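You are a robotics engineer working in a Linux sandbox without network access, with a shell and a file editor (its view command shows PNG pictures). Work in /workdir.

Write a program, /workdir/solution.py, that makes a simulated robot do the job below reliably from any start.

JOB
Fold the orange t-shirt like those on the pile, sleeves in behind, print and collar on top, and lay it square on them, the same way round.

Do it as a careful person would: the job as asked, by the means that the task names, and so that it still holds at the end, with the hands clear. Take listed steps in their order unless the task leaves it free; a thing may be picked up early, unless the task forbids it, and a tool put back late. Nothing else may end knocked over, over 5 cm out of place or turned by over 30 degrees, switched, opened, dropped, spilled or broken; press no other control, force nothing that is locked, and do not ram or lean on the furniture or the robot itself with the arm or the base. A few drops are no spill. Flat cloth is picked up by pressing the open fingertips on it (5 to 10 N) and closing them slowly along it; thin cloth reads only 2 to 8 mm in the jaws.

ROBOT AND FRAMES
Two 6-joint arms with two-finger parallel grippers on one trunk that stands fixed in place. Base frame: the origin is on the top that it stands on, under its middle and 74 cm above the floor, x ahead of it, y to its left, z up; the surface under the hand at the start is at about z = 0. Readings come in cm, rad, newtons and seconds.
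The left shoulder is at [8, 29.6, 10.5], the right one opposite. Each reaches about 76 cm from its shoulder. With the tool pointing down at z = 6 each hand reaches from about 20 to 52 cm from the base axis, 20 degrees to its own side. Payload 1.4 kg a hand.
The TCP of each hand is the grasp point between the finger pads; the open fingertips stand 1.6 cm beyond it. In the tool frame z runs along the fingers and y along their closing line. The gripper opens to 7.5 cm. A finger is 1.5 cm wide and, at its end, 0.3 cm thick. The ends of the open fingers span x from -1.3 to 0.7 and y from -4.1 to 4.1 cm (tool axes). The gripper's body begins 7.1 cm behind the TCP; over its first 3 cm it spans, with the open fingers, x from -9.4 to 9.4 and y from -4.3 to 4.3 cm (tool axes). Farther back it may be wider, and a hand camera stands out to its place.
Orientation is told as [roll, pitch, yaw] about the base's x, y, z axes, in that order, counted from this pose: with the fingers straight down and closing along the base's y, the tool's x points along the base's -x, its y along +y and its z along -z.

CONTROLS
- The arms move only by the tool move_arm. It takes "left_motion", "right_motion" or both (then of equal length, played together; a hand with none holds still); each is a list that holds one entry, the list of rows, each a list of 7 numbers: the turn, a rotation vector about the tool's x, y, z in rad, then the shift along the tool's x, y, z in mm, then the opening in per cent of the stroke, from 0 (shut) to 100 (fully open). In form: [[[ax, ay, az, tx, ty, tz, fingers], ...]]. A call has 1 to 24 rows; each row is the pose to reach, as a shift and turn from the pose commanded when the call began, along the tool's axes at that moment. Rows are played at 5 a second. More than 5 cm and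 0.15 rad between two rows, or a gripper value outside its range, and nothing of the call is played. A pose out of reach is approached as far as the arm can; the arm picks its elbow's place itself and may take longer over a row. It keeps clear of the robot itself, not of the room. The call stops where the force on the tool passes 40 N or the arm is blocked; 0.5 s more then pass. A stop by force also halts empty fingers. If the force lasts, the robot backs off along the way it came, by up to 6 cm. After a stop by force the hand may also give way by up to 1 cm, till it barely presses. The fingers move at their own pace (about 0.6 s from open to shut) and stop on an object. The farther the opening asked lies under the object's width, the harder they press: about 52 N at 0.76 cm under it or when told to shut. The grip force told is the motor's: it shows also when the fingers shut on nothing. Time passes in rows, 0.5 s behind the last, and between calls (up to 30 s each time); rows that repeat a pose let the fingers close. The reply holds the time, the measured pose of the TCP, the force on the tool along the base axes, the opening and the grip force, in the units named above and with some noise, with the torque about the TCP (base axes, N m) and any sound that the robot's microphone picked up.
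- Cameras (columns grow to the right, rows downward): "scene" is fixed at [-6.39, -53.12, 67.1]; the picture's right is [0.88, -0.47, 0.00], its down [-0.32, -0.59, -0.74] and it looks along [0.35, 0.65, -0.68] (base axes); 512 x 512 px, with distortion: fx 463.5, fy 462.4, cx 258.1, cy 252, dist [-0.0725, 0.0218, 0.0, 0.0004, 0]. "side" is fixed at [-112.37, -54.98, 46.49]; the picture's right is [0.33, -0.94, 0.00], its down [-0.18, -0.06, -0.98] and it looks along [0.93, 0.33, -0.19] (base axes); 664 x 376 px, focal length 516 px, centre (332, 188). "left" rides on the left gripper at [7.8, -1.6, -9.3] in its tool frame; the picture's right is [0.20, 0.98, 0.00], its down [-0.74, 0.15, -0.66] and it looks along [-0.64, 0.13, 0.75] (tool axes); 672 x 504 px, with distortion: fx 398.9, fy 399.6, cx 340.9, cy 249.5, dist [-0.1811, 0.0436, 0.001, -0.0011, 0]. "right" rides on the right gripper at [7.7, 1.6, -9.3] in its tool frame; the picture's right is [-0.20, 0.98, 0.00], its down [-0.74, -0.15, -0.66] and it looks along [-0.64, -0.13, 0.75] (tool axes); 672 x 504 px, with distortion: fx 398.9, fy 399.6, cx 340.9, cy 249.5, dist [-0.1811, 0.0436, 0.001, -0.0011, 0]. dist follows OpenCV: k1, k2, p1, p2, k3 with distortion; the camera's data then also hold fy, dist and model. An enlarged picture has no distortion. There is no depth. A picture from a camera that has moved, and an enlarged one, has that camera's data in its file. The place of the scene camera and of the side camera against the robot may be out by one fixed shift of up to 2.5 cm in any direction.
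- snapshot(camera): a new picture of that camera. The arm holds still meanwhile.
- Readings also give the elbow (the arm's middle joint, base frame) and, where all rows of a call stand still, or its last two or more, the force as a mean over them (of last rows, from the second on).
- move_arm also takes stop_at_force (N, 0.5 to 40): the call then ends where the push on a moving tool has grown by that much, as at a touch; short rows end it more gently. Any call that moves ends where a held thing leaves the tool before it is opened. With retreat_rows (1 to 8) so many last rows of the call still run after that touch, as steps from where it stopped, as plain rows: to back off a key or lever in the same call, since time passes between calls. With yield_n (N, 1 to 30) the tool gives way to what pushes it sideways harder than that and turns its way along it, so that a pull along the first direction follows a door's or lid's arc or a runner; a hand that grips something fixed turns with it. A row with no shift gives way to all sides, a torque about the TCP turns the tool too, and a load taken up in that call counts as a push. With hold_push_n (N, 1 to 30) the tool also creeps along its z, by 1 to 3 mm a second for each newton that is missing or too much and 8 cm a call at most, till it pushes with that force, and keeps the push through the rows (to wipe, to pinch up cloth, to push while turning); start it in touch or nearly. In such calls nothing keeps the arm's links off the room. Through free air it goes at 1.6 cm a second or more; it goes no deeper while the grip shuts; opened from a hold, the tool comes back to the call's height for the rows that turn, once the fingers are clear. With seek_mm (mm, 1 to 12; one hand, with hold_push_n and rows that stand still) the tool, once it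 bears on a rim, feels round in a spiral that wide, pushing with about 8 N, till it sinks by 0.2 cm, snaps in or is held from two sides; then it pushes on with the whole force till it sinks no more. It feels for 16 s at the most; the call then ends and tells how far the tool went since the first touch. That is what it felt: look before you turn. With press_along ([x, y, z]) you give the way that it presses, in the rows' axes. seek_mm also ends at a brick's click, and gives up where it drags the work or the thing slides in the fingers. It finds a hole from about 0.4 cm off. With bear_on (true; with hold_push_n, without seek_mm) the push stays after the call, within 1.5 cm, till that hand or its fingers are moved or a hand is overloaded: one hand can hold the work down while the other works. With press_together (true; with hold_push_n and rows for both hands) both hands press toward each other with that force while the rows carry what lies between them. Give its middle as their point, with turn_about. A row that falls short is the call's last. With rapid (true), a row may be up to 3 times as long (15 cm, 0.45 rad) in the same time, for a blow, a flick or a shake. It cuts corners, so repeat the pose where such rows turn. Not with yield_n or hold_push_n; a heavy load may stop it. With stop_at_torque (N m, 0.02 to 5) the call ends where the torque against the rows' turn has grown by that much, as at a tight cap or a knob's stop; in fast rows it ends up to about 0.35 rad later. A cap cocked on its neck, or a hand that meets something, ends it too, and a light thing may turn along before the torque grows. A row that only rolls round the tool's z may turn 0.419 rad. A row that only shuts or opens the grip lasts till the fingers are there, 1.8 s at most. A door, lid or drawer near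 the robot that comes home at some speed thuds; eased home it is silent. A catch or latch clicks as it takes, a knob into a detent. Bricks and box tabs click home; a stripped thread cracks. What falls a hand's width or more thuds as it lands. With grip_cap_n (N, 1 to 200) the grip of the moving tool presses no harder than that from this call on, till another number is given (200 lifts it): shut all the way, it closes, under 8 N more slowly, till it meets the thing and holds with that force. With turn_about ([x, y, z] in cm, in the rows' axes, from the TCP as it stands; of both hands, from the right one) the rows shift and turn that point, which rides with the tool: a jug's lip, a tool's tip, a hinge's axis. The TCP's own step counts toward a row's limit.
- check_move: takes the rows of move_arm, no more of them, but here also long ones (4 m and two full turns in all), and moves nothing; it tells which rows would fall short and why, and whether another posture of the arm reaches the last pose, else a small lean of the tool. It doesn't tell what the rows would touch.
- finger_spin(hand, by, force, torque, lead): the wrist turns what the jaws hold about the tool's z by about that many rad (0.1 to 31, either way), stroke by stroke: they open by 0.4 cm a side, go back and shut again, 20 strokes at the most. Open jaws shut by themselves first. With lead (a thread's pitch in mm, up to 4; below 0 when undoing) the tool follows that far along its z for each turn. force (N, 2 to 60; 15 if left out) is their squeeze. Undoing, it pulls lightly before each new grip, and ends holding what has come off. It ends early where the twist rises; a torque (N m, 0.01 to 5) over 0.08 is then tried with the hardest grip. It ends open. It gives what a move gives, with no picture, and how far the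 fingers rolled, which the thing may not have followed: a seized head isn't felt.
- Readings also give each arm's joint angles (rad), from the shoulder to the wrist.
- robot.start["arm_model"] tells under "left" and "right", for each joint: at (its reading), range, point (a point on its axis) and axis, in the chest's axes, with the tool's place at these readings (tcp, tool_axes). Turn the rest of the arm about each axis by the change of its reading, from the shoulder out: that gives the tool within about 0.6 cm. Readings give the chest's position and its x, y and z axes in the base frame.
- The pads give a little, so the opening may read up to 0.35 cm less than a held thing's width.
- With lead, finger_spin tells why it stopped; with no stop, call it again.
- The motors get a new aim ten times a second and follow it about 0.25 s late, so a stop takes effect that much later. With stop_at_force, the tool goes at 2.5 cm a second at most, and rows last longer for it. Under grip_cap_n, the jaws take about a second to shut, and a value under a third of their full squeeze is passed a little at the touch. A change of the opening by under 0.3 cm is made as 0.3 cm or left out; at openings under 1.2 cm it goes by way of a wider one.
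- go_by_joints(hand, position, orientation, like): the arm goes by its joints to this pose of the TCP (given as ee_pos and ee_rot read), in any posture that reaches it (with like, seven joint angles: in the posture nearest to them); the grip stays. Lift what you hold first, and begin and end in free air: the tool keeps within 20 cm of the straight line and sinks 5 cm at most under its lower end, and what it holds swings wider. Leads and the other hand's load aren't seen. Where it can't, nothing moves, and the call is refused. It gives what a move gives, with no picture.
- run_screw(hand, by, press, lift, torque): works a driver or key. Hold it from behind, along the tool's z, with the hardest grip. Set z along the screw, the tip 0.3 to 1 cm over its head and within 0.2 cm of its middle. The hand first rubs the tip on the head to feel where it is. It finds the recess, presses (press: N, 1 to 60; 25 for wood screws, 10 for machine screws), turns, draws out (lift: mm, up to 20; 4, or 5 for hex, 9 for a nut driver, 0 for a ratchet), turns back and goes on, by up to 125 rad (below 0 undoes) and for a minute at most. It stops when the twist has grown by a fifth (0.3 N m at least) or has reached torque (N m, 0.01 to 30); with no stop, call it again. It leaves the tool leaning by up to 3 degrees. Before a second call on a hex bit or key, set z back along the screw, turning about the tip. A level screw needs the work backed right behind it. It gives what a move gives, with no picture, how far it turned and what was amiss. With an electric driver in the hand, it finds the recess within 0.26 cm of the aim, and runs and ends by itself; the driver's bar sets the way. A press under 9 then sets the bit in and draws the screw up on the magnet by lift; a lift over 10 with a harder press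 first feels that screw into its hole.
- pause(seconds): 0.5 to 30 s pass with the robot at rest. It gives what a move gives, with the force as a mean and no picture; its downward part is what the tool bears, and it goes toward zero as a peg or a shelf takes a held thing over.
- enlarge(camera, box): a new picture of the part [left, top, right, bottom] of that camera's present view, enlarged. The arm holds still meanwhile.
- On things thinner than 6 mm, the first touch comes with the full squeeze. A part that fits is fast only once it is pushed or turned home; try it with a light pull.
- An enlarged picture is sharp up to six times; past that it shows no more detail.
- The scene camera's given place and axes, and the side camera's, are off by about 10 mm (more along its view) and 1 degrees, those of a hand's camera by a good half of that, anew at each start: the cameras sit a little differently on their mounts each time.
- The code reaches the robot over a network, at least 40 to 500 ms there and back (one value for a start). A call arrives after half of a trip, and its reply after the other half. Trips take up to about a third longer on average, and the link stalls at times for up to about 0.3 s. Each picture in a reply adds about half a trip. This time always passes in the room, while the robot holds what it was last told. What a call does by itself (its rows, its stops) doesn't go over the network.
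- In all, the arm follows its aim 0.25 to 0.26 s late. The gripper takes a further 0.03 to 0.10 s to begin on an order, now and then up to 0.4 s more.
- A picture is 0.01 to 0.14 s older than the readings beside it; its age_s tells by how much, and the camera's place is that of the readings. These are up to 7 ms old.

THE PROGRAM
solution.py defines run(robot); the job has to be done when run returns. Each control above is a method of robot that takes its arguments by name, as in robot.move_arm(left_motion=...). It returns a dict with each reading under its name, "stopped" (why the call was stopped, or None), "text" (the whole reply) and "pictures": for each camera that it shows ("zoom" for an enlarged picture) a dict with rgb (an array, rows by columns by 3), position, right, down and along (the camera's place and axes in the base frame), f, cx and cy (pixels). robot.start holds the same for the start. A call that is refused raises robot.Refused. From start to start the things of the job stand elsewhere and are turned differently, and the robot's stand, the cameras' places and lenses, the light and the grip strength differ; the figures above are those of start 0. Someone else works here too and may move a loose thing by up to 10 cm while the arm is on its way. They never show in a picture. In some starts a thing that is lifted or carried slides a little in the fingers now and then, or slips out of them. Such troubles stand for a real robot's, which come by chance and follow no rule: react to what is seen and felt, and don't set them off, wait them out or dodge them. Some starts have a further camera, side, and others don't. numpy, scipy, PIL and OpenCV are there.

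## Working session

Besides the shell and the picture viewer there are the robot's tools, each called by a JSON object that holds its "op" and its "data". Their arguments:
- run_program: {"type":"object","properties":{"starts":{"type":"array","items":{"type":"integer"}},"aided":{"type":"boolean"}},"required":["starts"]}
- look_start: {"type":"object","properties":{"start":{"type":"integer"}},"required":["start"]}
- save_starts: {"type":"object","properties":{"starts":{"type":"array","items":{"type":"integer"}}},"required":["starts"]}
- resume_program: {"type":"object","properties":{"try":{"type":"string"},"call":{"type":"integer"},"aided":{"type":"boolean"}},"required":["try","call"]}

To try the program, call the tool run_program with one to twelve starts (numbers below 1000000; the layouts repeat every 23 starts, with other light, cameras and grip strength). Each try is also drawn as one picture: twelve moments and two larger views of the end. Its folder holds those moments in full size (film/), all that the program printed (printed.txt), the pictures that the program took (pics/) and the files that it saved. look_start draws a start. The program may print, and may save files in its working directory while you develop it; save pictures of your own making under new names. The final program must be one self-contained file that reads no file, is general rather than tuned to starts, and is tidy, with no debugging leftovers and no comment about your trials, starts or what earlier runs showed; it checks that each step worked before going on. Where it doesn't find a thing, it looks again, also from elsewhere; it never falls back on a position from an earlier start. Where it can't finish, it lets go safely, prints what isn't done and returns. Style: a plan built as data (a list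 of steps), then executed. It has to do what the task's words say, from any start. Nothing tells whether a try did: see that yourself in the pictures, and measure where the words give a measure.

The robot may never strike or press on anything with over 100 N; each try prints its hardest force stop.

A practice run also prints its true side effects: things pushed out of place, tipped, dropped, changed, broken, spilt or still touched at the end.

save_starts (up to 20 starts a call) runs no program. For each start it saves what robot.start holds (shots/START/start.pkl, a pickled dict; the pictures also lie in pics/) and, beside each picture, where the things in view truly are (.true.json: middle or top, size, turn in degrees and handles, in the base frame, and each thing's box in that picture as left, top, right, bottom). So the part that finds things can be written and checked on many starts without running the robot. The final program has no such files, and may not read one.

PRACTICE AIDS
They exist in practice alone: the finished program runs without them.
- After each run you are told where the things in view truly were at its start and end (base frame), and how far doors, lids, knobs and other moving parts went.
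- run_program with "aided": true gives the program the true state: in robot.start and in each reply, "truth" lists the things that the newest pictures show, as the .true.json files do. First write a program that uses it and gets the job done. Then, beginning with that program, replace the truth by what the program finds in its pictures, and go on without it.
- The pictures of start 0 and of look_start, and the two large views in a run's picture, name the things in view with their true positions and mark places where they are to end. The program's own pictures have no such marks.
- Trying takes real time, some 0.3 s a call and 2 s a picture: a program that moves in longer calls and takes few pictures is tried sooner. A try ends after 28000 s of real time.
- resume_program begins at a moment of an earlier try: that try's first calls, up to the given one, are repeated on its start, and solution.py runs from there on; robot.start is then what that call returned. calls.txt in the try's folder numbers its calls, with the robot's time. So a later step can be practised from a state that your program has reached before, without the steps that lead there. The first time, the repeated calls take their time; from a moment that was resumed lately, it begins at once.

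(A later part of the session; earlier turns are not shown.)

```bash
cd /workdir && cat src/p8_moves.py src/p9_places.py
```

```text
# ---------------------------------------------------------------- the moves of folding
# Each gives sets of grips to choose from. The side that is folded first is the one at positive "out".

BITE = 2.8
FOLD_LINE_MIDDLE, FOLD_LINE_SPAN, FOLD_LINE_DROPS = 22.3, 40.5, (26.0, 36.5)


def either_way(grips):
    return [dict(zip(hands, grips)) for hands in (HANDS, HANDS[::-1])]


def end_grip(shirt, end, height=0.0):
    return Grip(end, shirt.inward(end), bite=3.2, slack=0.8, opening=4.5, height=height)


def fold_line_grips(shirt, side, width):
    """Pairs of grips at the hem and the shoulder of a side, each with whether both lie on its fold line."""
    corner, (out, up) = side_ends(shirt, side)[0], side.axes

    def ridge(edge, inward):
        return Grip(shirt.nearest(edge) + 2.5 * inward, -out, bite=2.0, slack=0.5, advance=0.02)

    shoulder = ridge(side.on_table([width / 2 + 0.8, 44.4]), -up)
    hem = [corner - distance * out for distance in (HEM_CORNER[0] - width / 2, 13.0)]
    if all(np.linalg.norm(shirt.nearest(point) - point) < 0.6 + 0.2 * np.linalg.norm(point - corner) for point in hem):
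        yield (ridge(hem[0], up), shoulder), True
    yield (Grip(corner, shirt.inward(corner) + up, bite=3.0, slack=0.7), shoulder), False


def lay_out(grips, goal, drops, span=0.0, widest=None):
    """Hang cloth up by one or two grips, given by hand, and lay it down toward a line.

    Under each grip it hangs down by one of the drops; two hands draw it taut, to the widest span at most."""
    points, top = [grip.point for grip in grips.values()], max(drops)
    turn = wrap(goal.collar - bearing(points[-1] - points[0])) if span else 0.0
    grips = {hand: copy.copy(grip) for hand, grip in grips.items()}
    for grip, up, drop in zip(grips.values(), (-span / 2, span / 2), drops):
        grip.widest = widest
        grip.path = [stop(grip.point, 12 + 6 * grip.height, give=3, speed=18)] + [
            stop(goal.on_table([out, up]), z, turn, lean * goal.axes[0], give, speed) for out, z, lean, give, speed in (
                (6 - drop, top + 7, 0, 5, 25), (-5.5 - drop, top + 3.5, -0.2, 2.0, 15),
                (-2 - min(drop, 0.68 * top), 0.68 * top, -0.3, 1.5, 18),
                (-4.5, 9, -0.5, 1.0, 20), (-1.2, 4, -0.7, 1.0, 13), (-1.2, 1.5, -0.8, 0.7, 12))]
    return [grips]


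def folding(edge, inward, start, goal, land, splay=np.zeros(2)):
    """The grip that folds cloth over: the part in the air hangs straight down, and the pinch ends as its mirror image."""
    back, top = unit(start - goal), (np.linalg.norm(start - goal) + land) / 2
    turn, behind = -2 * wrap(bearing(inward) - bearing(-back)), inward - 2 * (inward @ back) * back
    return Grip(edge, inward, [stop(start, 2.5, speed=10),
                               stop(start - 0.85 * top * back, 0.85 * top, 0.35 * turn, splay, 0.9, 16),
                               stop(start - 1.15 * top * back, 0.85 * top, 0.65 * turn, splay + 0.2 * behind, 0.5, 12),
                               stop(goal, land, turn, splay + 0.45 * behind, 0.3, 12)], -behind)


def side_fold(shape, folds, corners):
    """Take the hem corner and the sleeve's end of the side that is still out, draw it smooth and fold it in."""
    def grip(corner, smooth, shift, slant, aside):
        held = mirrored(smooth) + [0, aside] + BITE * heading(slant)
        return folding(corner + aside * shape.axes[1], heading(slant) @ shape.axes,
                       shape.on_table(held), shape.on_table(mirrored(held) + shift), 1.3)

    hems = [grip(corners[0], HEM_CORNER - [0.3, -0.3], [-1.2 - 2 * folds[0], -0.4], slant, 3.0 * (0.8 - slant))
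            for slant in (0.15, 0.7)]
    sleeves = [grip(corners[1], SLEEVE_END - [1.0, 0.7], [-2.2 - 2 * folds[1], 0.6], slant, 0.0) for slant in (0.1, -0.6)]
    return [option for grips in itertools.product(hems, sleeves) for option in either_way(grips)]


def half_fold(strip, length, corners):
    """Take a strip's shoulders and lay them on its hem."""
    def grip(corner, sign, slant):
        way = -np.array([sign * np.sin(slant), np.cos(slant)])
        edge = strip.on_shirt(corner) + 3.0 * (0.8 - slant) * np.array([-0.92 * sign, 0.4])
        held = edge + BITE * way
        return folding(strip.on_table(edge), way @ strip.axes, strip.on_table(held),
                       strip.on_table([held[0] + 0.6 * sign, length - held[1] - 1.5]), 2.0, -0.4 * sign * strip.axes[0])

    choices = [[grip(corner, sign, slant) for slant in (0.2, 0.75)] for corner, sign in zip(corners, (-1, 1))]
    return [option for grips in itertools.product(*choices) for option in either_way(grips)]


def folded(strip, length=LENGTH):
    """The axes of the packet that a strip becomes: from the middle of its fold, out to its left."""
    return Placement(strip.on_table([0, length / 2]), strip.collar + np.pi, -1)


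def drag(shape, handles, goal, height=0.0):
    """Slide flat cloth to another place by handles: points of its rim, with the way into the cloth."""
    turn, grips = wrap(goal.collar - shape.collar), []
    middle, bite = handles[:, :2].mean(0), 4.2 if height else BITE
    for handle in handles:
        inward, path = unit(handle[2:]), []
        for share, z in ((0.15, 1.8), (0.55, 2.0), (0.95, 1.8), (1.0, 0.6)):
            between = Placement((1 - share) * shape.on_table(middle) + share * goal.on_table(middle),
                                shape.collar + share * turn, shape.sense)
            path.append(stop(between.on_table(handle[:2] + (1.5 if height else 2.2) * inward - middle), height + z, share * turn, speed=10))
        grips.append(Grip(shape.on_table(handle[:2]), inward @ shape.axes, path, -inward @ goal.axes, bite, 0.5, bite + 1.2, height))
    return either_way(grips)


def delivery(packet, corners, goal, top):
    """Take both layers of a packet near its open corners, hang it up and lay it down fold first."""
    turn, grips = wrap(goal.collar - packet.collar), {}
    for hand, corner in zip(HANDS, corners):
        inward = unit(np.array([-SIDE[hand], -0.2]))
        (out, hang), splay = packet.on_shirt(corner) + 3.0 * inward, -0.4 * SIDE[hand]
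        path = [stop(packet.on_table([out, share * hang]), z, 0, [splay, lean] @ packet.axes, give, 12)
                for share, z, lean, give in ((0.9, 0.4 * hang, 0, 1), (0.6, 0.85 * hang, 0.2, 2), (0.4, hang + 5, 0.3, 4))]
        halfway = Placement((packet.on_table([0, 0.4 * hang]) + goal.origin) / 2, packet.collar + turn / 2, packet.sense)
        path.append(stop(halfway.on_table([out, 0]), top + hang + 4, turn / 2, [splay, 0.3] @ halfway.axes, 6, 16))
        path += [stop(goal.on_table([out, up]), top + z, turn, [splay, lean] @ goal.axes, give, speed)
                 for up, z, lean, give, speed in (
                     (0, hang + 3, 0.3, 2, 16), (2.5, hang - 1, 0.3, 0.6, 7), (0.55 * hang, 0.65 * hang, 0.2, 0.6, 10),
                     (0.85 * hang, 0.35 * hang, 0, 0.6, 10), (hang, 3.0, 0, 0.6, 8), (hang - 0.3, 1.5, 0, 0.6, 8))]
        grips[hand] = Grip(corner, inward @ packet.axes, path, -inward @ goal.axes, 3.8, 0.3, 5.2, 0.3, 0.12)
    return [grips]


# ---------------------------------------------------------------- choosing where to work
# The costs take one placement or many at once.

def placements(cost, random, near=None, count=4):
    """Placements that cost little and differ from each other, as (cost, placement), the best first."""
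    def placed(poses):
        return Placement(poses[..., :2], poses[..., 2], poses[..., 3])

    if near:
        poses = random.normal([*near.on_table([0, 15]), near.collar, near.sense], [12, 12, 0.8, 0], (4000, 4))
        poses[:, :2] -= 15 * heading(poses[:, 2])
    else:
        poses = np.c_[random.uniform([-5, -45, -np.pi], [65, 45, np.pi], (8000, 3)), random.choice([-1, 1], 8000)]
    costs, share = cost(placed(poses)), len(poses) // 40
    for spread in (3.0, 2.0, 1.0):
        more = np.repeat(poses[np.argsort(costs)[:share]], 8, 0)
        more += spread * random.normal(size=more.shape) * [1, 1, 0.04, 0]
        poses, costs, share = np.r_[poses, more], np.r_[costs, cost(placed(more))], 2 * share // 3
    for _ in range(count):
        best = poses[costs.argmin()]
        yield costs.min(), placed(best)
        costs = costs + 999 * (np.linalg.norm((poses - best) * [1, 1, 25, 9], axis=1) < 4.0)


def pair_awkwardness(room, first, second, heights=0.0):
    """The awkwardness of two tracks, with each given to the hand that suits it."""
    return np.minimum(room.awkwardness(first, second, heights), room.awkwardness(second, first, heights))


def lay_out_cost(room, goal, hands, span, drop):
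    """For laying out cloth that hangs `drop` cm down from one or two hands."""
    heights = np.array([drop + 1, drop / 2, 3])
    tracks = {hand: goal.on_table([[-drop, up], [-drop / 2, up], [0, up]]) for hand, up in zip(hands, (-span / 2, span / 2))}
    covered = goal.on_table(np.concatenate([box(np.clip(span, 16, 34), -drop, 0), box(span + 6, -4, 1)])[:, ::-1])
    if len(hands) == 2:
        return room.overlap(covered) + room.awkwardness(**tracks, heights=heights)
    return room.overlap(covered) + room.strain(hands[0], tracks[hands[0]], heights).sum(-1)


def packet_cost(room, packet, width):
    """For taking a packet near its open corners."""
    grips = np.array([[width / 2, PACKET_HOLD], [width / 2 - 3, 8.0]])
    return (room.awkwardness(packet.on_table(grips), packet.on_table(mirrored(grips)), [0, 22])
            + 30.0 * soft_excess(np.abs(wrap(packet.collar - room.pile.collar)) - 1.2, 0.15) ** 2)


def strip_cost(room, strip, width):
    """For the half fold and for the grip after it."""
    track = np.array([[width / 2 - 1.5, up] for up in (LENGTH - 2, LENGTH / 2, 1.5)])
    return (pair_awkwardness(room, strip.on_table(track), strip.on_table(mirrored(track)), [0, 20, 0.3])
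            + np.sqrt(1 + packet_cost(room, folded(strip), width)))


def half_open(width):
    """Points on and in the shirt with its first side folded in."""
    return np.concatenate([np.minimum(PATTERN[::4], [width / 2, 99]), box(14, 6, 40) - [3, 0]])


def free_tracks(shape, width):
    """The tracks of the hem corner and of the sleeve's end when the second side is folded in."""
    return [shape.on_table(mirrored([corner, [width / 2, up]])) for corner, up in ((HEM_CORNER, 2), (SLEEVE_END, 42))]


def spread_cost(room, shape, width, hands):
    """For laying the shirt out by hem and shoulder, held in these hands, folding its other side and turning its collar to the robot."""
    tracks = (shape.on_table([[out + width / 2, up] for out in (-4 - drop, -26, -10, 0)])
              for up, drop in zip((2, 42), FOLD_LINE_DROPS))
    return (room.awkwardness(**dict(zip(hands, tracks)), heights=[39, 25, 13, 2])
            + 1.5 * room.awkwardness(**dict(zip(hands, free_tracks(shape, width))))
            + room.overlap(shape.on_table(half_open(width))) + 3.0 * np.abs(wrap(shape.collar - np.pi)))


def drags(room, shape, handles, cost, random, care):
    """Places that cost less, to which flat cloth can be drawn without pushing any of it, as (handles, goal)."""
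    def total(goal, pair):
        start, end = np.broadcast_arrays(shape.on_table(handles[:, :2]), goal.on_table(handles[:, :2]))
        way = np.linalg.norm(end - start, axis=-1)
        pulled = np.maximum(*(((end - start) * unit((start + end)[..., [index], :] - start - end + 1e-9)).sum(-1)
                              for index in pair))
        pushed = np.delete(np.maximum(0.85 * way - pulled, 0), pair, -1)
        tracks = (np.stack([start[..., index, :], end[..., index, :]], -2) for index in pair)
        return cost(goal) + pair_awkwardness(room, *tracks, [0, 2]) + care * (pushed ** 2).sum(-1) + 0.1 * way.max(-1)

    pairs = sorted(itertools.combinations(range(len(handles)), 2),
                   key=lambda pair: pair_awkwardness(room, *shape.on_table(handles[list(pair), :2])[:, None]))
    found = [(value, handles[list(pair)], goal) for pair in pairs[:14]
             for value, goal in placements(lambda goal: total(goal, pair), random, shape)]
    return [entry[1:] for entry in sorted(found, key=lambda entry: entry[0])[:12]]


def square_on(pile, size):
    return Placement(pile.centre - size[1] / 2 * pile.axes[1], pile.collar, -1)


def landing(pile, size, shift):
    """The packet's axes on the pile but for a shift, or as near to that as both arms reach."""
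    goal = square_on(pile, size)
    goal.origin += shift
    for hand, (up, reach) in itertools.product(HANDS, ((2.0, 76.5), (size[1] - 5, 78.5))):
        way = goal.on_table([SIDE[hand] * (size[0] / 2 - 3), up]) - ARM_BASE[hand]
        goal.origin -= max(np.linalg.norm(way) - reach, 0) * unit(way)
    return goal
```

```bash
cd /workdir && cat src/pa_steps.py src/pb_plan.py; cat src/dev2.py
```

```text
# ---------------------------------------------------------------- the steps
# A step proposes moves, the best first. Each is given as its sets of grips, the points that the
# shirt should cover after it, and what is known of the job once it has been made.

class Job:
    """The robot, and what is known of the room and the shirt."""

    def __init__(self, robot):
        self.room = Room()
        self.arms = Arms(robot, self.room)
        self.eyes = Eyes(robot, self.arms)
        self.random = np.random.default_rng(0)
        self.free_place, self.last_held = np.array([25.0, 0.0]), np.array([[25.0, 0.0]])
        self.shirt = self.form = self.shape = self.width = self.places = self.hands = self.packet = None
        self.untangled, self.laid, self.side_on_top, self.height, self.balked = 0, 0, False, 0.4, []

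    def explore(self):
        middle = survey(self.arms, self.eyes)
        self.find_pile_again()
        self.width = self.room.pile.size[0] - 0.3
        places = sorted(((*place, hands) for hands in (HANDS, HANDS[::-1]) for place in placements(
            lambda shape: spread_cost(self.room, shape, self.width, hands), self.random)), key=lambda place: place[0])
        self.places, self.hands = [place for place in places if place[0] < places[0][0] + 16.0], places[0][2]
        self.free_place = places[0][1].on_table([-3, LENGTH / 2])
        self.look(ring(middle, 16.0))

    def views_of_pile(self):
        pile = self.room.pile
        return self.eyes.look_around(nearest_hand(pile.centre), ring(pile.centre, 19.0), 3, 46.0, 0.7)

    def find_pile_again(self, beside=None):
        pile = self.room.pile
        self.room.pile = find_pile(self.views_of_pile(), Grid(pile.centre, 28, 0.25), pile.top, beside) or pile

    def look(self, expected):
        """See how the shirt lies: where it is expected, else anywhere on the table, else on the pile."""
        for points in () if self.packet else (expected, ring(self.free_place, 36.0)):
            with contextlib.suppress(Failure):
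                self.shirt = self.eyes.outline(points, self.height)
                return
        pile = self.room.pile
        self.shirt = Outline(self.views_of_pile(), Grid(pile.centre, 32, 0.25), None, pile.top + 0.5)

    def attempt(self, proposals):
        """Make the first move that is possible and look at the outcome; tell whether there was one."""
        for options, covered, known in proposals:
            move = possible(self.room, options)
            if move and not any(sum(np.linalg.norm(grip.point - point) < 3.0 for point in self.balked) > 1
                                for grip in move.grips.values()):
                break
        else:
            return False
        try:
            self.last_held = perform(self.arms, move)
            vars(self).update(known, balked=[])
        except Failure as failure:
            print(f"A move had to be broken off: {failure}.")
            self.balked = self.balked[-6:] + [grip.point for grip in move.grips.values()]
            with contextlib.suppress(Failure):
                let_go(self.arms, self.free_place)
            covered = self.shirt.rim[::25]
        self.look(covered)
        return True


def string_out(job):
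    """Draw the shirt out by one of its ends."""
    shirt, room = job.shirt, job.room
    ends = sorted((point for _, point in shirt.corners()[:7]),
                  key=lambda point: job.random.normal() - np.linalg.norm(point - shirt.centre)
                  - 0.3 * np.linalg.norm(point - job.last_held, axis=1).min())
    height = room.pile.top if shirt.height > room.pile.top else 0.0
    for end in room.pile.centre + job.random.uniform(-5.0, 5.0, (3, 2)) @ room.pile.axes if height else ends:
        for hand in sorted(HANDS, key=lambda hand: room.strain(hand, end)):
            def cost(goal):
                return (lay_out_cost(room, goal, [hand], 0.0, 48.0)
                        + pair_awkwardness(room, goal.on_table([[2, 0], [-3, 0]]), goal.on_table([[-49, 4], [-49, -4]])))

            for _, goal in placements(cost, job.random, count=2):
                yield lay_out({hand: end_grip(shirt, end, height)}, goal, [45.0]), goal.on_table(box(18, -52, 4)[:, ::-1])


def stretch(job):
    """Lay the shirt out by two points of its rim that lie far apart, so that what hung down can be taken next.

    That leads to its sleeves' ends and then to a diagonal, whose sleeve should be in the hand that suits the work place."""
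    room, shirt = job.room, job.shirt
    corners = [(angle, point, np.linalg.norm(point - job.last_held, axis=1).min() < 8.0) for angle, point in shirt.corners()[:7]]
    choices, short = [], 20.0 < np.linalg.norm(np.ptp(job.last_held, axis=0)) < 48.0
    for first, second in itertools.permutations(corners, 2):
        ends, span = dict(zip(job.hands, (first[1], second[1]))), np.linalg.norm(first[1] - second[1])
        if span > 22 and room.awkwardness(ends["left"][None], ends["right"][None]) < 40:
            choices.append((span + 4.0 * (min(first[0], 1.3) + min(second[0], 1.3)) + 1.5 * job.random.normal()
                            + second[2] * (-15.0 if first[2] else 4.0) - 18.0 * short * (first[2] or second[2]), span, ends))
    for _, span, ends in sorted(choices, key=lambda choice: -choice[0])[:6]:
        span = np.clip(span + 3.0, 42.0, 51.0)

        def cost(goal):
            far = (goal.on_table([[-1, sign * span / 2], [-31, sign * 12]]) for sign in (-1, 1))
            return lay_out_cost(room, goal, job.hands, span, 35.0) + 0.7 * room.awkwardness(**dict(zip(job.hands, far)))

        for _, goal in placements(cost, job.random, count=2):
            yield (lay_out({hand: end_grip(shirt, end) for hand, end in ends.items()}, goal, [34.5, 34.5], span, 56.0),
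                   goal.on_table(box(52, -38, 4)[:, ::-1]))


def lay_by_side(job, side):
    """Lay the shirt out at a work place by the hem and the shoulder of one side, which folds that side in.

    The side falls onto the shirt's upper face if the shirt is turned over on the way."""
    for grips, on_line in fold_line_grips(job.shirt, side, job.width):
        for _, goal, hands in sorted(job.places, key=lambda place: place[0] + 3.0 * (place[1].sense == side.sense)):
            line = Placement(goal.on_table([job.width / 2, FOLD_LINE_MIDDLE]), goal.collar, goal.sense)
            yield (lay_out(dict(zip(hands, grips)), line, FOLD_LINE_DROPS, FOLD_LINE_SPAN, 44.5 if on_line else 49.0),
                   goal.on_table(half_open(job.width)), {"side_on_top": on_line and goal.sense != side.sense})


def fetch(job, pair):
    """Draw the shirt over the table till the hands can take it at a point of its hem and one of its shoulder."""
    room, shirt = job.room, job.shirt
    shape = Placement(shirt.centre, 0.0, 1)
    rim = [point for _, point in shirt.corners()[:4]]
    while len(rim) < 9:
        rim.append(shirt.rim[np.linalg.norm(shirt.rim[:, None] - rim, axis=-1).min(1).argmax()])
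    handles = np.array([[*shape.on_shirt(point), *shape.axes @ shirt.inward(point)] for point in rim])

    def cost(goal):
        ends = [goal.on_table(shape.on_shirt(point) + 2.0 * heading(np.arange(3) * 2.1)) for point in pair]
        return (np.min([room.awkwardness(**dict(zip(hands, ends))) for hands in {place[2] for place in job.places}], 0)
                + room.overlap(goal.on_table(handles[:, :2])))

    for held, goal in drags(room, shape, handles, cost, job.random, 0.3):
        if cost(goal) < 0.5 * cost(shape):
            yield drag(shape, held, goal), goal.on_table(1.1 * handles[:, :2])


UNTANGLING = [string_out] * 2 + [stretch] * 7


def spread(job):
    """Untangle the shirt till one of its sides lies open, and lay it out by that."""
    if job.packet:
        job.packet = None
        job.look(ring(job.room.pile.centre, 24.0))
    loose = {"height": 0.4, "side_on_top": False}
    if job.shirt.height > job.room.pile.top:
        yield from ((*proposal, {**loose, "laid": 0, "untangled": 1}) for proposal in string_out(job))
        return
    sides = open_sides(job.shirt) if job.laid < 8 else []
    for _, side in sides:
        for options, covered, known in lay_by_side(job, side):
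            yield options, covered, {**loose, **known, "laid": job.laid + 1, "untangled": 2}
    for score, side in sides:
        if score > 0.68:
            for proposal in fetch(job, [grip.point for grip in next(fold_line_grips(job.shirt, side, job.width))[0]]):
                yield *proposal, {**loose, "laid": job.laid + 4}
    first = job.untangled if job.shirt.area > 550 or job.untangled < 3 else 0
    for index in (first % len(UNTANGLING), 2 * (UNTANGLING[first % len(UNTANGLING)] is string_out)):
        for proposal in UNTANGLING[index](job):
            yield *proposal, {**loose, "laid": 0, "untangled": index + 1}


def here_or_elsewhere(job, next_move, easy, covered, handles, cost, care):
    """The next move where the cloth lies, or first a slide by two of some handles to where it comes more easily."""
    room, form, handles = job.room, job.form, np.array(handles, float)
    handles[:, :2] = [form.shape.on_shirt(job.shirt.nearest(point)) for point in form.shape.on_table(handles[:, :2])]

    def effort(place):
        move = possible(room, next_move(Form(place, form.size, place.on_table(form.shape.on_shirt(np.array(form.handles)))))[0])
        return move.cost if move else np.inf

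    def way(place, other):
        return np.linalg.norm(place.on_table(handles[:, :2]) - other.on_table(handles[:, :2]), axis=-1).mean(-1)

    def overlap(place):
        return room.overlap(place.on_table(covered))

    least, target = effort(form.shape) - 0.6, None
    for _, place in placements(lambda place: cost(place) + overlap(place) + 0.25 * way(place, form.shape), job.random, form.shape, 24):
        if least < easy:
            break
        value = effort(place) + 0.1 * overlap(place)
        if value < least:
            least, target = value, place
    if target:
        for pair, goal in drags(room, form.shape, handles, lambda goal: 3.0 * way(goal, target) + overlap(goal), job.random, care):
            if way(goal, target) < 0.85 * way(form.shape, target):
                yield drag(form.shape, pair, goal), goal.on_table(covered + 0.15 * (covered - covered.mean(0))), {"shape": goal}
    yield next_move(form)


def fold_side(job):
    def fold(form):
        lines = job.width / 2 + 0.5 * (job.width / 2 - form.size)
        return side_fold(form.shape, lines, form.handles), form.shape.on_table(box(25, -2, 49)), {"laid": 0}

    handles = [[job.width / 2, 4, -1, 0], [job.width / 2, 39, -1, 0], [0, 0, 0, 1], [-11, 0, 0, 1],
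               [-16.5, 12, 1, 0], [-9, 45.5, 0.4, -1], [-19, 40.5, 0.5, -0.9]]
    return here_or_elsewhere(job, fold, 2.6, half_open(job.width), handles,
                             lambda goal: pair_awkwardness(job.room, *free_tracks(goal, job.width)), 2.0)


def fold_in_half(job):
    width, length = job.form.size

    def fold(strip):
        packet = folded(strip.shape, length)
        return (half_fold(strip.shape, length, strip.handles), packet.on_table(box(27, -3, 27)),
                {"shape": packet, "height": 1.3, "untangled": 0})

    handles = [[sign * width / 2, up, -sign, 0] for up in (4, length - 7) for sign in (-1, 1)]
    return here_or_elsewhere(job, fold, 2.0, box(width, 0, length), handles, lambda goal: strip_cost(job.room, goal, width), 1.0)


def deliver(job):
    packet, size = job.form.shape, job.form.size
    job.find_pile_again(Pile(packet.on_table([0, size[1] / 2]), packet.collar, size, 2.0))
    pile = job.room.pile
    known = {"packet": (size, packet.on_shirt(job.shirt.emblem()) * [-1, 1] - [0, size[1] / 2])}
    handles = [[sign * size[0] / 2, up, -sign, way] for up, way in ((0, 1), (PACKET_HOLD, 0)) for sign in (-1, 1)]
    for shortfall in (0.0, 3.0, 6.0):
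        goal = landing(pile, size, shortfall * unit(job.free_place - pile.centre))
        yield from here_or_elsewhere(job, lambda form: (delivery(form.shape, form.handles, goal, pile.top), None, known), 3.0,
                                     box(size[0], 0, size[1]), handles, lambda place: packet_cost(job.room, place, size[0]), 1.0)


def square_up(job):
    """Pull the packet by the one point of its rim that brings all its corners nearest to the pile's."""
    packet, size, pile = job.form.shape, job.form.size, job.room.pile
    goal, middle, gyration = square_on(pile, size), np.array([0, size[1] / 2]), 0.4 * size.mean()
    wanted = np.r_[goal.on_table(middle) - packet.on_table(middle), gyration * wrap(goal.collar - packet.collar)]
    pulls = []
    for out, up, *inward in NUDGE_HANDLES:
        handle = size * [out, up]
        lever = (handle - middle) @ packet.axes / gyration
        effect = np.array([[1, 0], [0, 1], [-lever[1], lever[0]]])
        ways = heading(bearing(-np.array(inward) @ packet.axes) + np.array([-0.6, 0.6])).T
        shares, left_over = optimize.nnls(effect @ ways, wanted)
        pulls.append((left_over, np.r_[handle, inward], effect @ ways @ shares))
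    for left_over, handle, motion in sorted(pulls, key=lambda pull: pull[0]):
        if left_over < 0.8 * np.linalg.norm(wanted):
            collar = packet.collar + motion[2] / gyration
            moved = Placement(packet.on_table(middle) + motion[:2] - middle[1] * heading(collar), collar, packet.sense)
            yield drag(packet, handle[None], moved, pile.top), None, {}


NUDGE_HANDLES = [(sign * out, up, -sign * across, along) for sign in (-1, 1) for out, up, across, along in (
    (0.0, 0.0, 0, 1), (0.25, 0.0, 0, 1), (0.48, 0.02, 1, 1), (0.5, 0.3, 1, 0), (0.5, 0.5, 1, 0), (0.5, 0.8, 1, -0.3))]


def is_half_open(job):
    return as_half_open(job.shirt, job.width) if job.side_on_top else None


def is_strip(job):
    return as_strip(job.shirt, job.shape, job.width)


def is_packet(job):
    return None if job.shirt.height > job.room.pile.top else as_packet(job.shirt, job.shape, job.room.pile.size + [0.5, 0.7])


def is_stacked(job):
    return as_stacked(job.shirt, job.room.pile, *job.packet) if job.packet else None


def is_square(job):
    form, pile = is_stacked(job), job.room.pile
    if not form:
        return None
    misses = form.handles - square_on(pile, form.size).on_table(CORNERS * form.size)
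    return form if np.abs(misses @ pile.axes.T).max() < 1.8 else None


# ---------------------------------------------------------------- the plan

Step = collections.namedtuple("Step", "name propose check tries")
PLAN = [
    Step("spread the shirt on its face and fold one side in", spread, is_half_open, 40),
    Step("fold its other side in", fold_side, is_strip, 4),
    Step("fold its collar over onto its hem", fold_in_half, is_packet, 6),
    Step("lay it on the pile", deliver, is_stacked, 6),
    Step("set it square on the pile", square_up, is_square, 4),
]
MOST_MOVES = 60


def execute(job, plan):
    """Work through the plan, yielding how many of its steps are done.

    After each move the shirt is looked at, and the work goes on from the last step whose outcome holds."""
    done = tries = 0
    for _ in range(MOST_MOVES):
        before = done
        if tries < plan[done].tries and job.attempt(plan[done].propose(job)):
            while done < len(plan) and holds(job, plan[done]):
                done += 1
            while 0 < done <= before and not holds(job, plan[done - 1]):
                done -= 1
        elif 0 < done < len(plan) - 1:
            done, job.laid = 0, 99
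        else:
            raise Failure("no move is left to try")
        tries = tries + 1 if done == before else 0
        yield done
        if done == len(plan):
            return
    raise Failure("too many moves did not work")


def holds(job, step):
    form = step.check(job)
    if form:
        job.form, job.shape = form, form.shape
    return bool(form)


def run(robot):
    job, done = Job(robot), 0
    try:
        job.explore()
        for done in execute(job, PLAN):
            pass
        print("The shirt is folded and lies square on the pile.")
    except (Failure, robot.Refused) as failure:
        with contextlib.suppress(Failure, robot.Refused):
            let_go(job.arms, job.free_place)
        print(f"Stopped, as {failure}. Not done: {'; '.join(step.name for step in PLAN[done:])}.")


# ---- development only
import os, pickle, time, traceback, re, sys
np.set_printoptions(precision=1, suppress=True, linewidth=200)
class Spy:
    def __init__(s, robot):
        s.r = robot; s.start = robot.start; s.Refused = robot.Refused; s.n = -1; s.t0 = time.time(); s.f = open("dev.txt", "w", buffering=1); s.g = open("brief.txt", "w", buffering=1); s.tag = ""
        s.truth = None; s.piles = []; s.t = 0; s.keep("start", {}, robot.start); s.looks = 0; s.begin = s.t
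    def keep(s, name, k, r):
        r2 = dict(r); r2["pictures"] = {c: {**p, "rgb": None} for c, p in (r.get("pictures") or {}).items()}
        for c, p in (r.get("pictures") or {}).items():
            if name in ("start", "snapshot", "enlarge"): r2["pictures"][c]["png"] = cv2.imencode(".png", np.ascontiguousarray(p["rgb"]), [cv2.IMWRITE_PNG_COMPRESSION, 1])[1]
        if "arms" in vars(s): r2["state"] = {n: dict(getattr(s.arms, n)) for n in ("command", "joints", "lead", "bias", "opening")}
        with open("log.pkl", "ab") as f: pickle.dump((name, k, r2, s.tag), f)
        s.n += 1; s.t = r.get("t", s.t)
        if name == "pause": s.pause_at = s.n
        T = r.get("truth") or []
        for t in T:
            if "neck" in t: s.truth = t
        if [t for t in T if "yaw" in t]: s.piles = [t for t in T if "yaw" in t]
    def say(s, *a): print(*a, file=s.f); print(*a, file=s.g)
    def __getattr__(s, name):
        def call(**k):
            r = getattr(s.r, name)(**k); s.keep(name, k, r)
            f = lambda v: "(%.1f,%.1f,%.1f)" % tuple(v)
            line = f"#{s.n} {s.tag} {name[:4]} real={time.time()-s.t0:.0f}"
            if "t" in r: line += f" t={r['t']:.1f}"
            for h in HANDS:
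                if h + "_motion" in k:
                    s.arms.reading = r; m = s.arms.measured(h)[0]; e = m - s.arms.pose(h)[0]
                    line += f" {h[0].upper()}{len(k[h+'_motion'][0])}{f(m)} e{f(e)} F{f(r[h+'_force'])} w{r[h+'_width']}"
            odd = [l for l in r["text"].split("\n") if "out of reach" in l or "sound" in l or "heard" in l]
            if odd or r["stopped"]: s.say(line, r["stopped"] or "", *odd)
            else: print(line, file=s.f)
            return r
        return call
def draw(shirt, name, marks=(), lines=(), text=""):
    g = Grid(shirt.centre, *((20, 0.1) if shirt.height > 1 else (36, 0.18))); acc = 0; ws = 1e-12; height = shirt.height + 0.5
    for v in shirt.views:
        w = (v.steepness(g) ** 6 * (v.from_above(v.clear, g, height) > 0.99))[..., None]; acc = acc + w * v.from_above(v.rgb, g, height); ws = ws + w
    im = np.ascontiguousarray((acc / ws)[::-1, ::-1, ::-1].astype(np.uint8)); n = len(im) - 1
    px = lambda p: (n - ((np.asarray(p)[..., :2] - g.corner) / g.cell)[..., ::-1]).round().astype(np.int32)
    for p in px(shirt.rim[::6]): cv2.circle(im, tuple(map(int, p)), 0, (0, 255, 255), -1)
    for l in lines: cv2.polylines(im, [px(l)], True, (255, 255, 0), 1)
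    for t, p in marks: cv2.circle(im, tuple(map(int, px(p))), 2, (255, 0, 0), -1); cv2.putText(im, t, tuple(map(int, px(p) + 3)), 0, 0.5, (255, 0, 0), 1 + t.isupper())
    cv2.putText(im, text, (3, n - 6), 0, 0.6, (0, 255, 0), 2)
    cv2.imwrite(name, im)
class Enough(Exception): pass
LIMIT, REAL, BASE, SNAP = 9999, 3000, None, True
KEEP = ("free_place", "last_held", "form", "shape", "width", "places", "packet", "untangled", "laid", "height", "balked", "hands", "side_on_top")
_run, _Job, _possible, _holds, _pinch, _release = run, Job, possible, holds, pinch, release
def picture(job, marks=(), text=""):
    r = SPY; t = r.truth; p = job.room.pile
    draw(job.shirt, "top%02d.png" % (r.looks - 1), list(marks) + (list(zip("hhssn", t["own_corners"] + [t["neck"]])) if t else []),
         [square_on(p, p.size).on_table(CORNERS * p.size)] + ([job.form.handles] if job.packet and len(job.form.handles) == 4 else []), text)
class Job(_Job):
    def __init__(s, robot):
        global JOB
        JOB = s; now = robot.start
        if BASE: old = pickle.load(open("/workdir/runs/%s/state%02d.pkl" % BASE, "rb")); robot.start = old["start"]
        super().__init__(robot); robot.arms = s.arms
        if BASE:
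            s.old = old; s.arms.reading = now; vars(s.arms).update(old["arms"]); s.eyes.mount_error = old["mount"]
            s.room.walls, s.room.edges = old["walls"]; s.room.pile = Pile(*old["pile"]); vars(s).update(thaw(old["job"]))
    def explore(s):
        SPY.tag = "survey"
        if BASE:
            views = [View.__new__(View) for _ in s.old["views"]]
            for v, o in zip(views, s.old["views"]): vars(v).update(o)
            h = s.old["height"]; p = s.room.pile; SPY.looks = 1
            s.shirt = Outline(views, Grid(p.centre, 32, 0.25), None, h) if h > p.top else Outline(views, Grid((28, 0), 58, 0.25), p, h)
            return
        super().explore(); room = s.room
        SPY.say("SURVEY", [(round(np.degrees(bearing(n))), float(o)) for n, o in room.walls + room.edges], *["%s %.0f %s %d %d" % (h[1], c, p.origin, np.degrees(p.collar), p.sense) for c, p, h in {q[2]: q for q in s.places[::-1]}.values()])
    def look(s, expected):
        r = SPY; r.tag = "look%d" % r.looks; super().look(expected); r.tag = "work"; t = r.truth; p = s.room.pile; o = s.shirt
        r.say("LOOK %d @%d t=%.0f real=%.0f cpu=%.0f area %.0f print %.0f views %d" % (r.looks, r.pause_at, r.t, time.time() - r.t0, time.process_time(), o.area, o.print_area, len(o.views)))
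        if p is not getattr(s, "told", None):
            s.told = p; r.say("   pile", p.centre, "%.1f" % (np.degrees(p.collar) - 90), p.size, "%.1f" % p.top, "true", *[(q["centre"][:2], q["yaw"]) for q in r.piles])
        if not s.packet and s.height > 1 and t: r.say("   TRUE hem, sleeves", *s.shape.on_shirt(np.array(t["own_corners"])), "neck", s.shape.on_shirt(np.array(t["neck"])), "corners", *s.shape.on_shirt(np.array(t["corners"])), "top", t["top_z"])
        if s.packet and t and r.piles:
            q = r.piles[0]; ax = heading(np.radians(q["yaw"] + np.array([0, 90]))); L = lambda v: (np.array(v)[..., :2] - q["centre"][:2]) @ ax.T
            r.say("   TRUE corners", *L(t["corners"]), "neck", L(t["neck"]), "top", t["top_z"], "piles", *[(q["centre"][:2], q["yaw"]) for q in r.piles])
        start = dict(r.start); start["pictures"] = {c: {**q, "rgb": None} for c, q in start["pictures"].items()}
        pickle.dump({"start": start, "arms": {n: getattr(s.arms, n) for n in ("command", "joints", "lead", "bias", "opening", "misread")}, "mount": s.eyes.mount_error, "walls": (s.room.walls, s.room.edges),
                     "pile": (p.centre, p.collar, p.size, p.top), "job": freeze({k: getattr(s, k) for k in KEEP}), "height": o.height, "truth": t, "piles": r.piles, "call": r.pause_at,
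                     "views": [{k: x for k, x in vars(v).items() if k not in ("green", "warmth")} for v in o.views]}, open("state%02d.pkl" % r.looks, "wb"))
        pickle.dump(dict(mask=np.packbits(o.mask), pr=np.packbits(o.print), truth=t, piles=r.piles, shape=o.mask.shape), open("mask%02d.pkl" % r.looks, "wb"))
        r.looks += 1; picture(s)
    def attempt(s, proposals):
        if SPY.t - SPY.begin > LIMIT or time.time() - SPY.t0 > REAL: raise Enough()
        s.misses = 0; made = super().attempt(proposals)
        if not made: SPY.say("   NO MOVE after", s.misses)
        return made
def freeze(x):
    if isinstance(x, Placement): return ("P", x.origin, x.collar, x.sense)
    if isinstance(x, Form): return ("F", freeze(x.shape), x.size, x.handles)
    if isinstance(x, dict): return {k: freeze(v) for k, v in x.items()}
    return type(x)(freeze(v) for v in x) if isinstance(x, (list, tuple)) else x
def thaw(x):
    if isinstance(x, tuple) and isinstance(x[0], str) and x[0] in "PF": return (Placement if x[0] == "P" else Form)(*thaw(x[1:]))
    if isinstance(x, dict): return {k: thaw(v) for k, v in x.items()}
    return type(x)(thaw(v) for v in x) if isinstance(x, (list, tuple)) else x
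class Named(list): pass
def named(f):
    def g(*a, **k):
        o = Named(f(*a, **k)); o.name = f.__name__ + "/" + sys._getframe(1).f_code.co_name
        o.info = " ".join("%s %d %d" % (x.origin, np.degrees(x.collar), x.sense) if isinstance(x, Placement) else str(x) for x in a if isinstance(x, (Placement, tuple, float))); return o
    return g
for _n in "lay_out side_fold half_fold drag delivery".split(): globals()[_n] = named(globals()[_n])
def possible(room, options):
    m = _possible(room, options)
    if not m or sys._getframe(1).f_code.co_name != "attempt": JOB.misses = getattr(JOB, "misses", 0) + 1; return m
    SPY.say("  >", options.name, options.info, "cost %.1f after %d" % (m.cost, JOB.misses), *[h[0].upper() + str(g.point) for h, g in m.grips.items()])
    if options.name[:3] != "lay": SPY.say("   turn/miss/lean", *["%.0f/%.0f/%.0f" % tuple(np.degrees([g.path[-1][3], Rotation.from_matrix(m.route.wishes[-1, i].T @ pose_of(h, m.route.ways[h][-1])[1]).as_rotvec()[2], np.arccos(-pose_of(h, m.postures[h][2])[1][2, 2])])) for i, (h, g) in enumerate(m.grips.items())])
    picture(JOB, [(h[0].upper(), g.point) for h, g in m.grips.items()], options.name); JOB.doing = options.name
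    return m
def holds(job, step):
    ok = _holds(job, step)
    if ok: f = job.form; SPY.say("   ok", step.check.__name__, f.shape.origin, "%.0f" % np.degrees(f.shape.collar), f.size); picture(job, text=step.check.__name__)
    return ok
_open_sides = open_sides
def open_sides(shirt):
    r = _open_sides(shirt); t = SPY.truth
    if r: SPY.say("   sides", *["%.2f n%.0f" % (sc, np.linalg.norm(side.on_shirt(np.array(t["neck"])) - [0, 45.5]) if t else 0) for sc, side in r])
    return r
def snap(*cams):
    for c in cams:
        if SNAP: SPY.snapshot(camera=c)
def pinch(arms, move):
    _pinch(arms, move); SPY.say("   widths", *[arms.width(h) for h in move.grips])
    if JOB.doing[:4] in ("half", "deli") or JOB.packet: snap(*move.grips)
def release(arms, hands):
    if JOB.doing[:7] == "lay_out" and len(hands) == 2: SPY.say("   span %.1f" % np.linalg.norm(arms.pose("left")[0] - arms.pose("right")[0]))
    if JOB.doing[:4] in ("half", "deli"): snap(*hands)
    _release(arms, hands)
def run(robot):
    global SPY, print
    SPY = Spy(robot); _p = print
    def print(*a, **k):
        if "file" in k: _p(*a, **k)
        else: SPY.say("  !!", *a)
    try: _run(SPY)
    except Enough: SPY.say("ENOUGH")
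    except Exception: SPY.say(traceback.format_exc())
```

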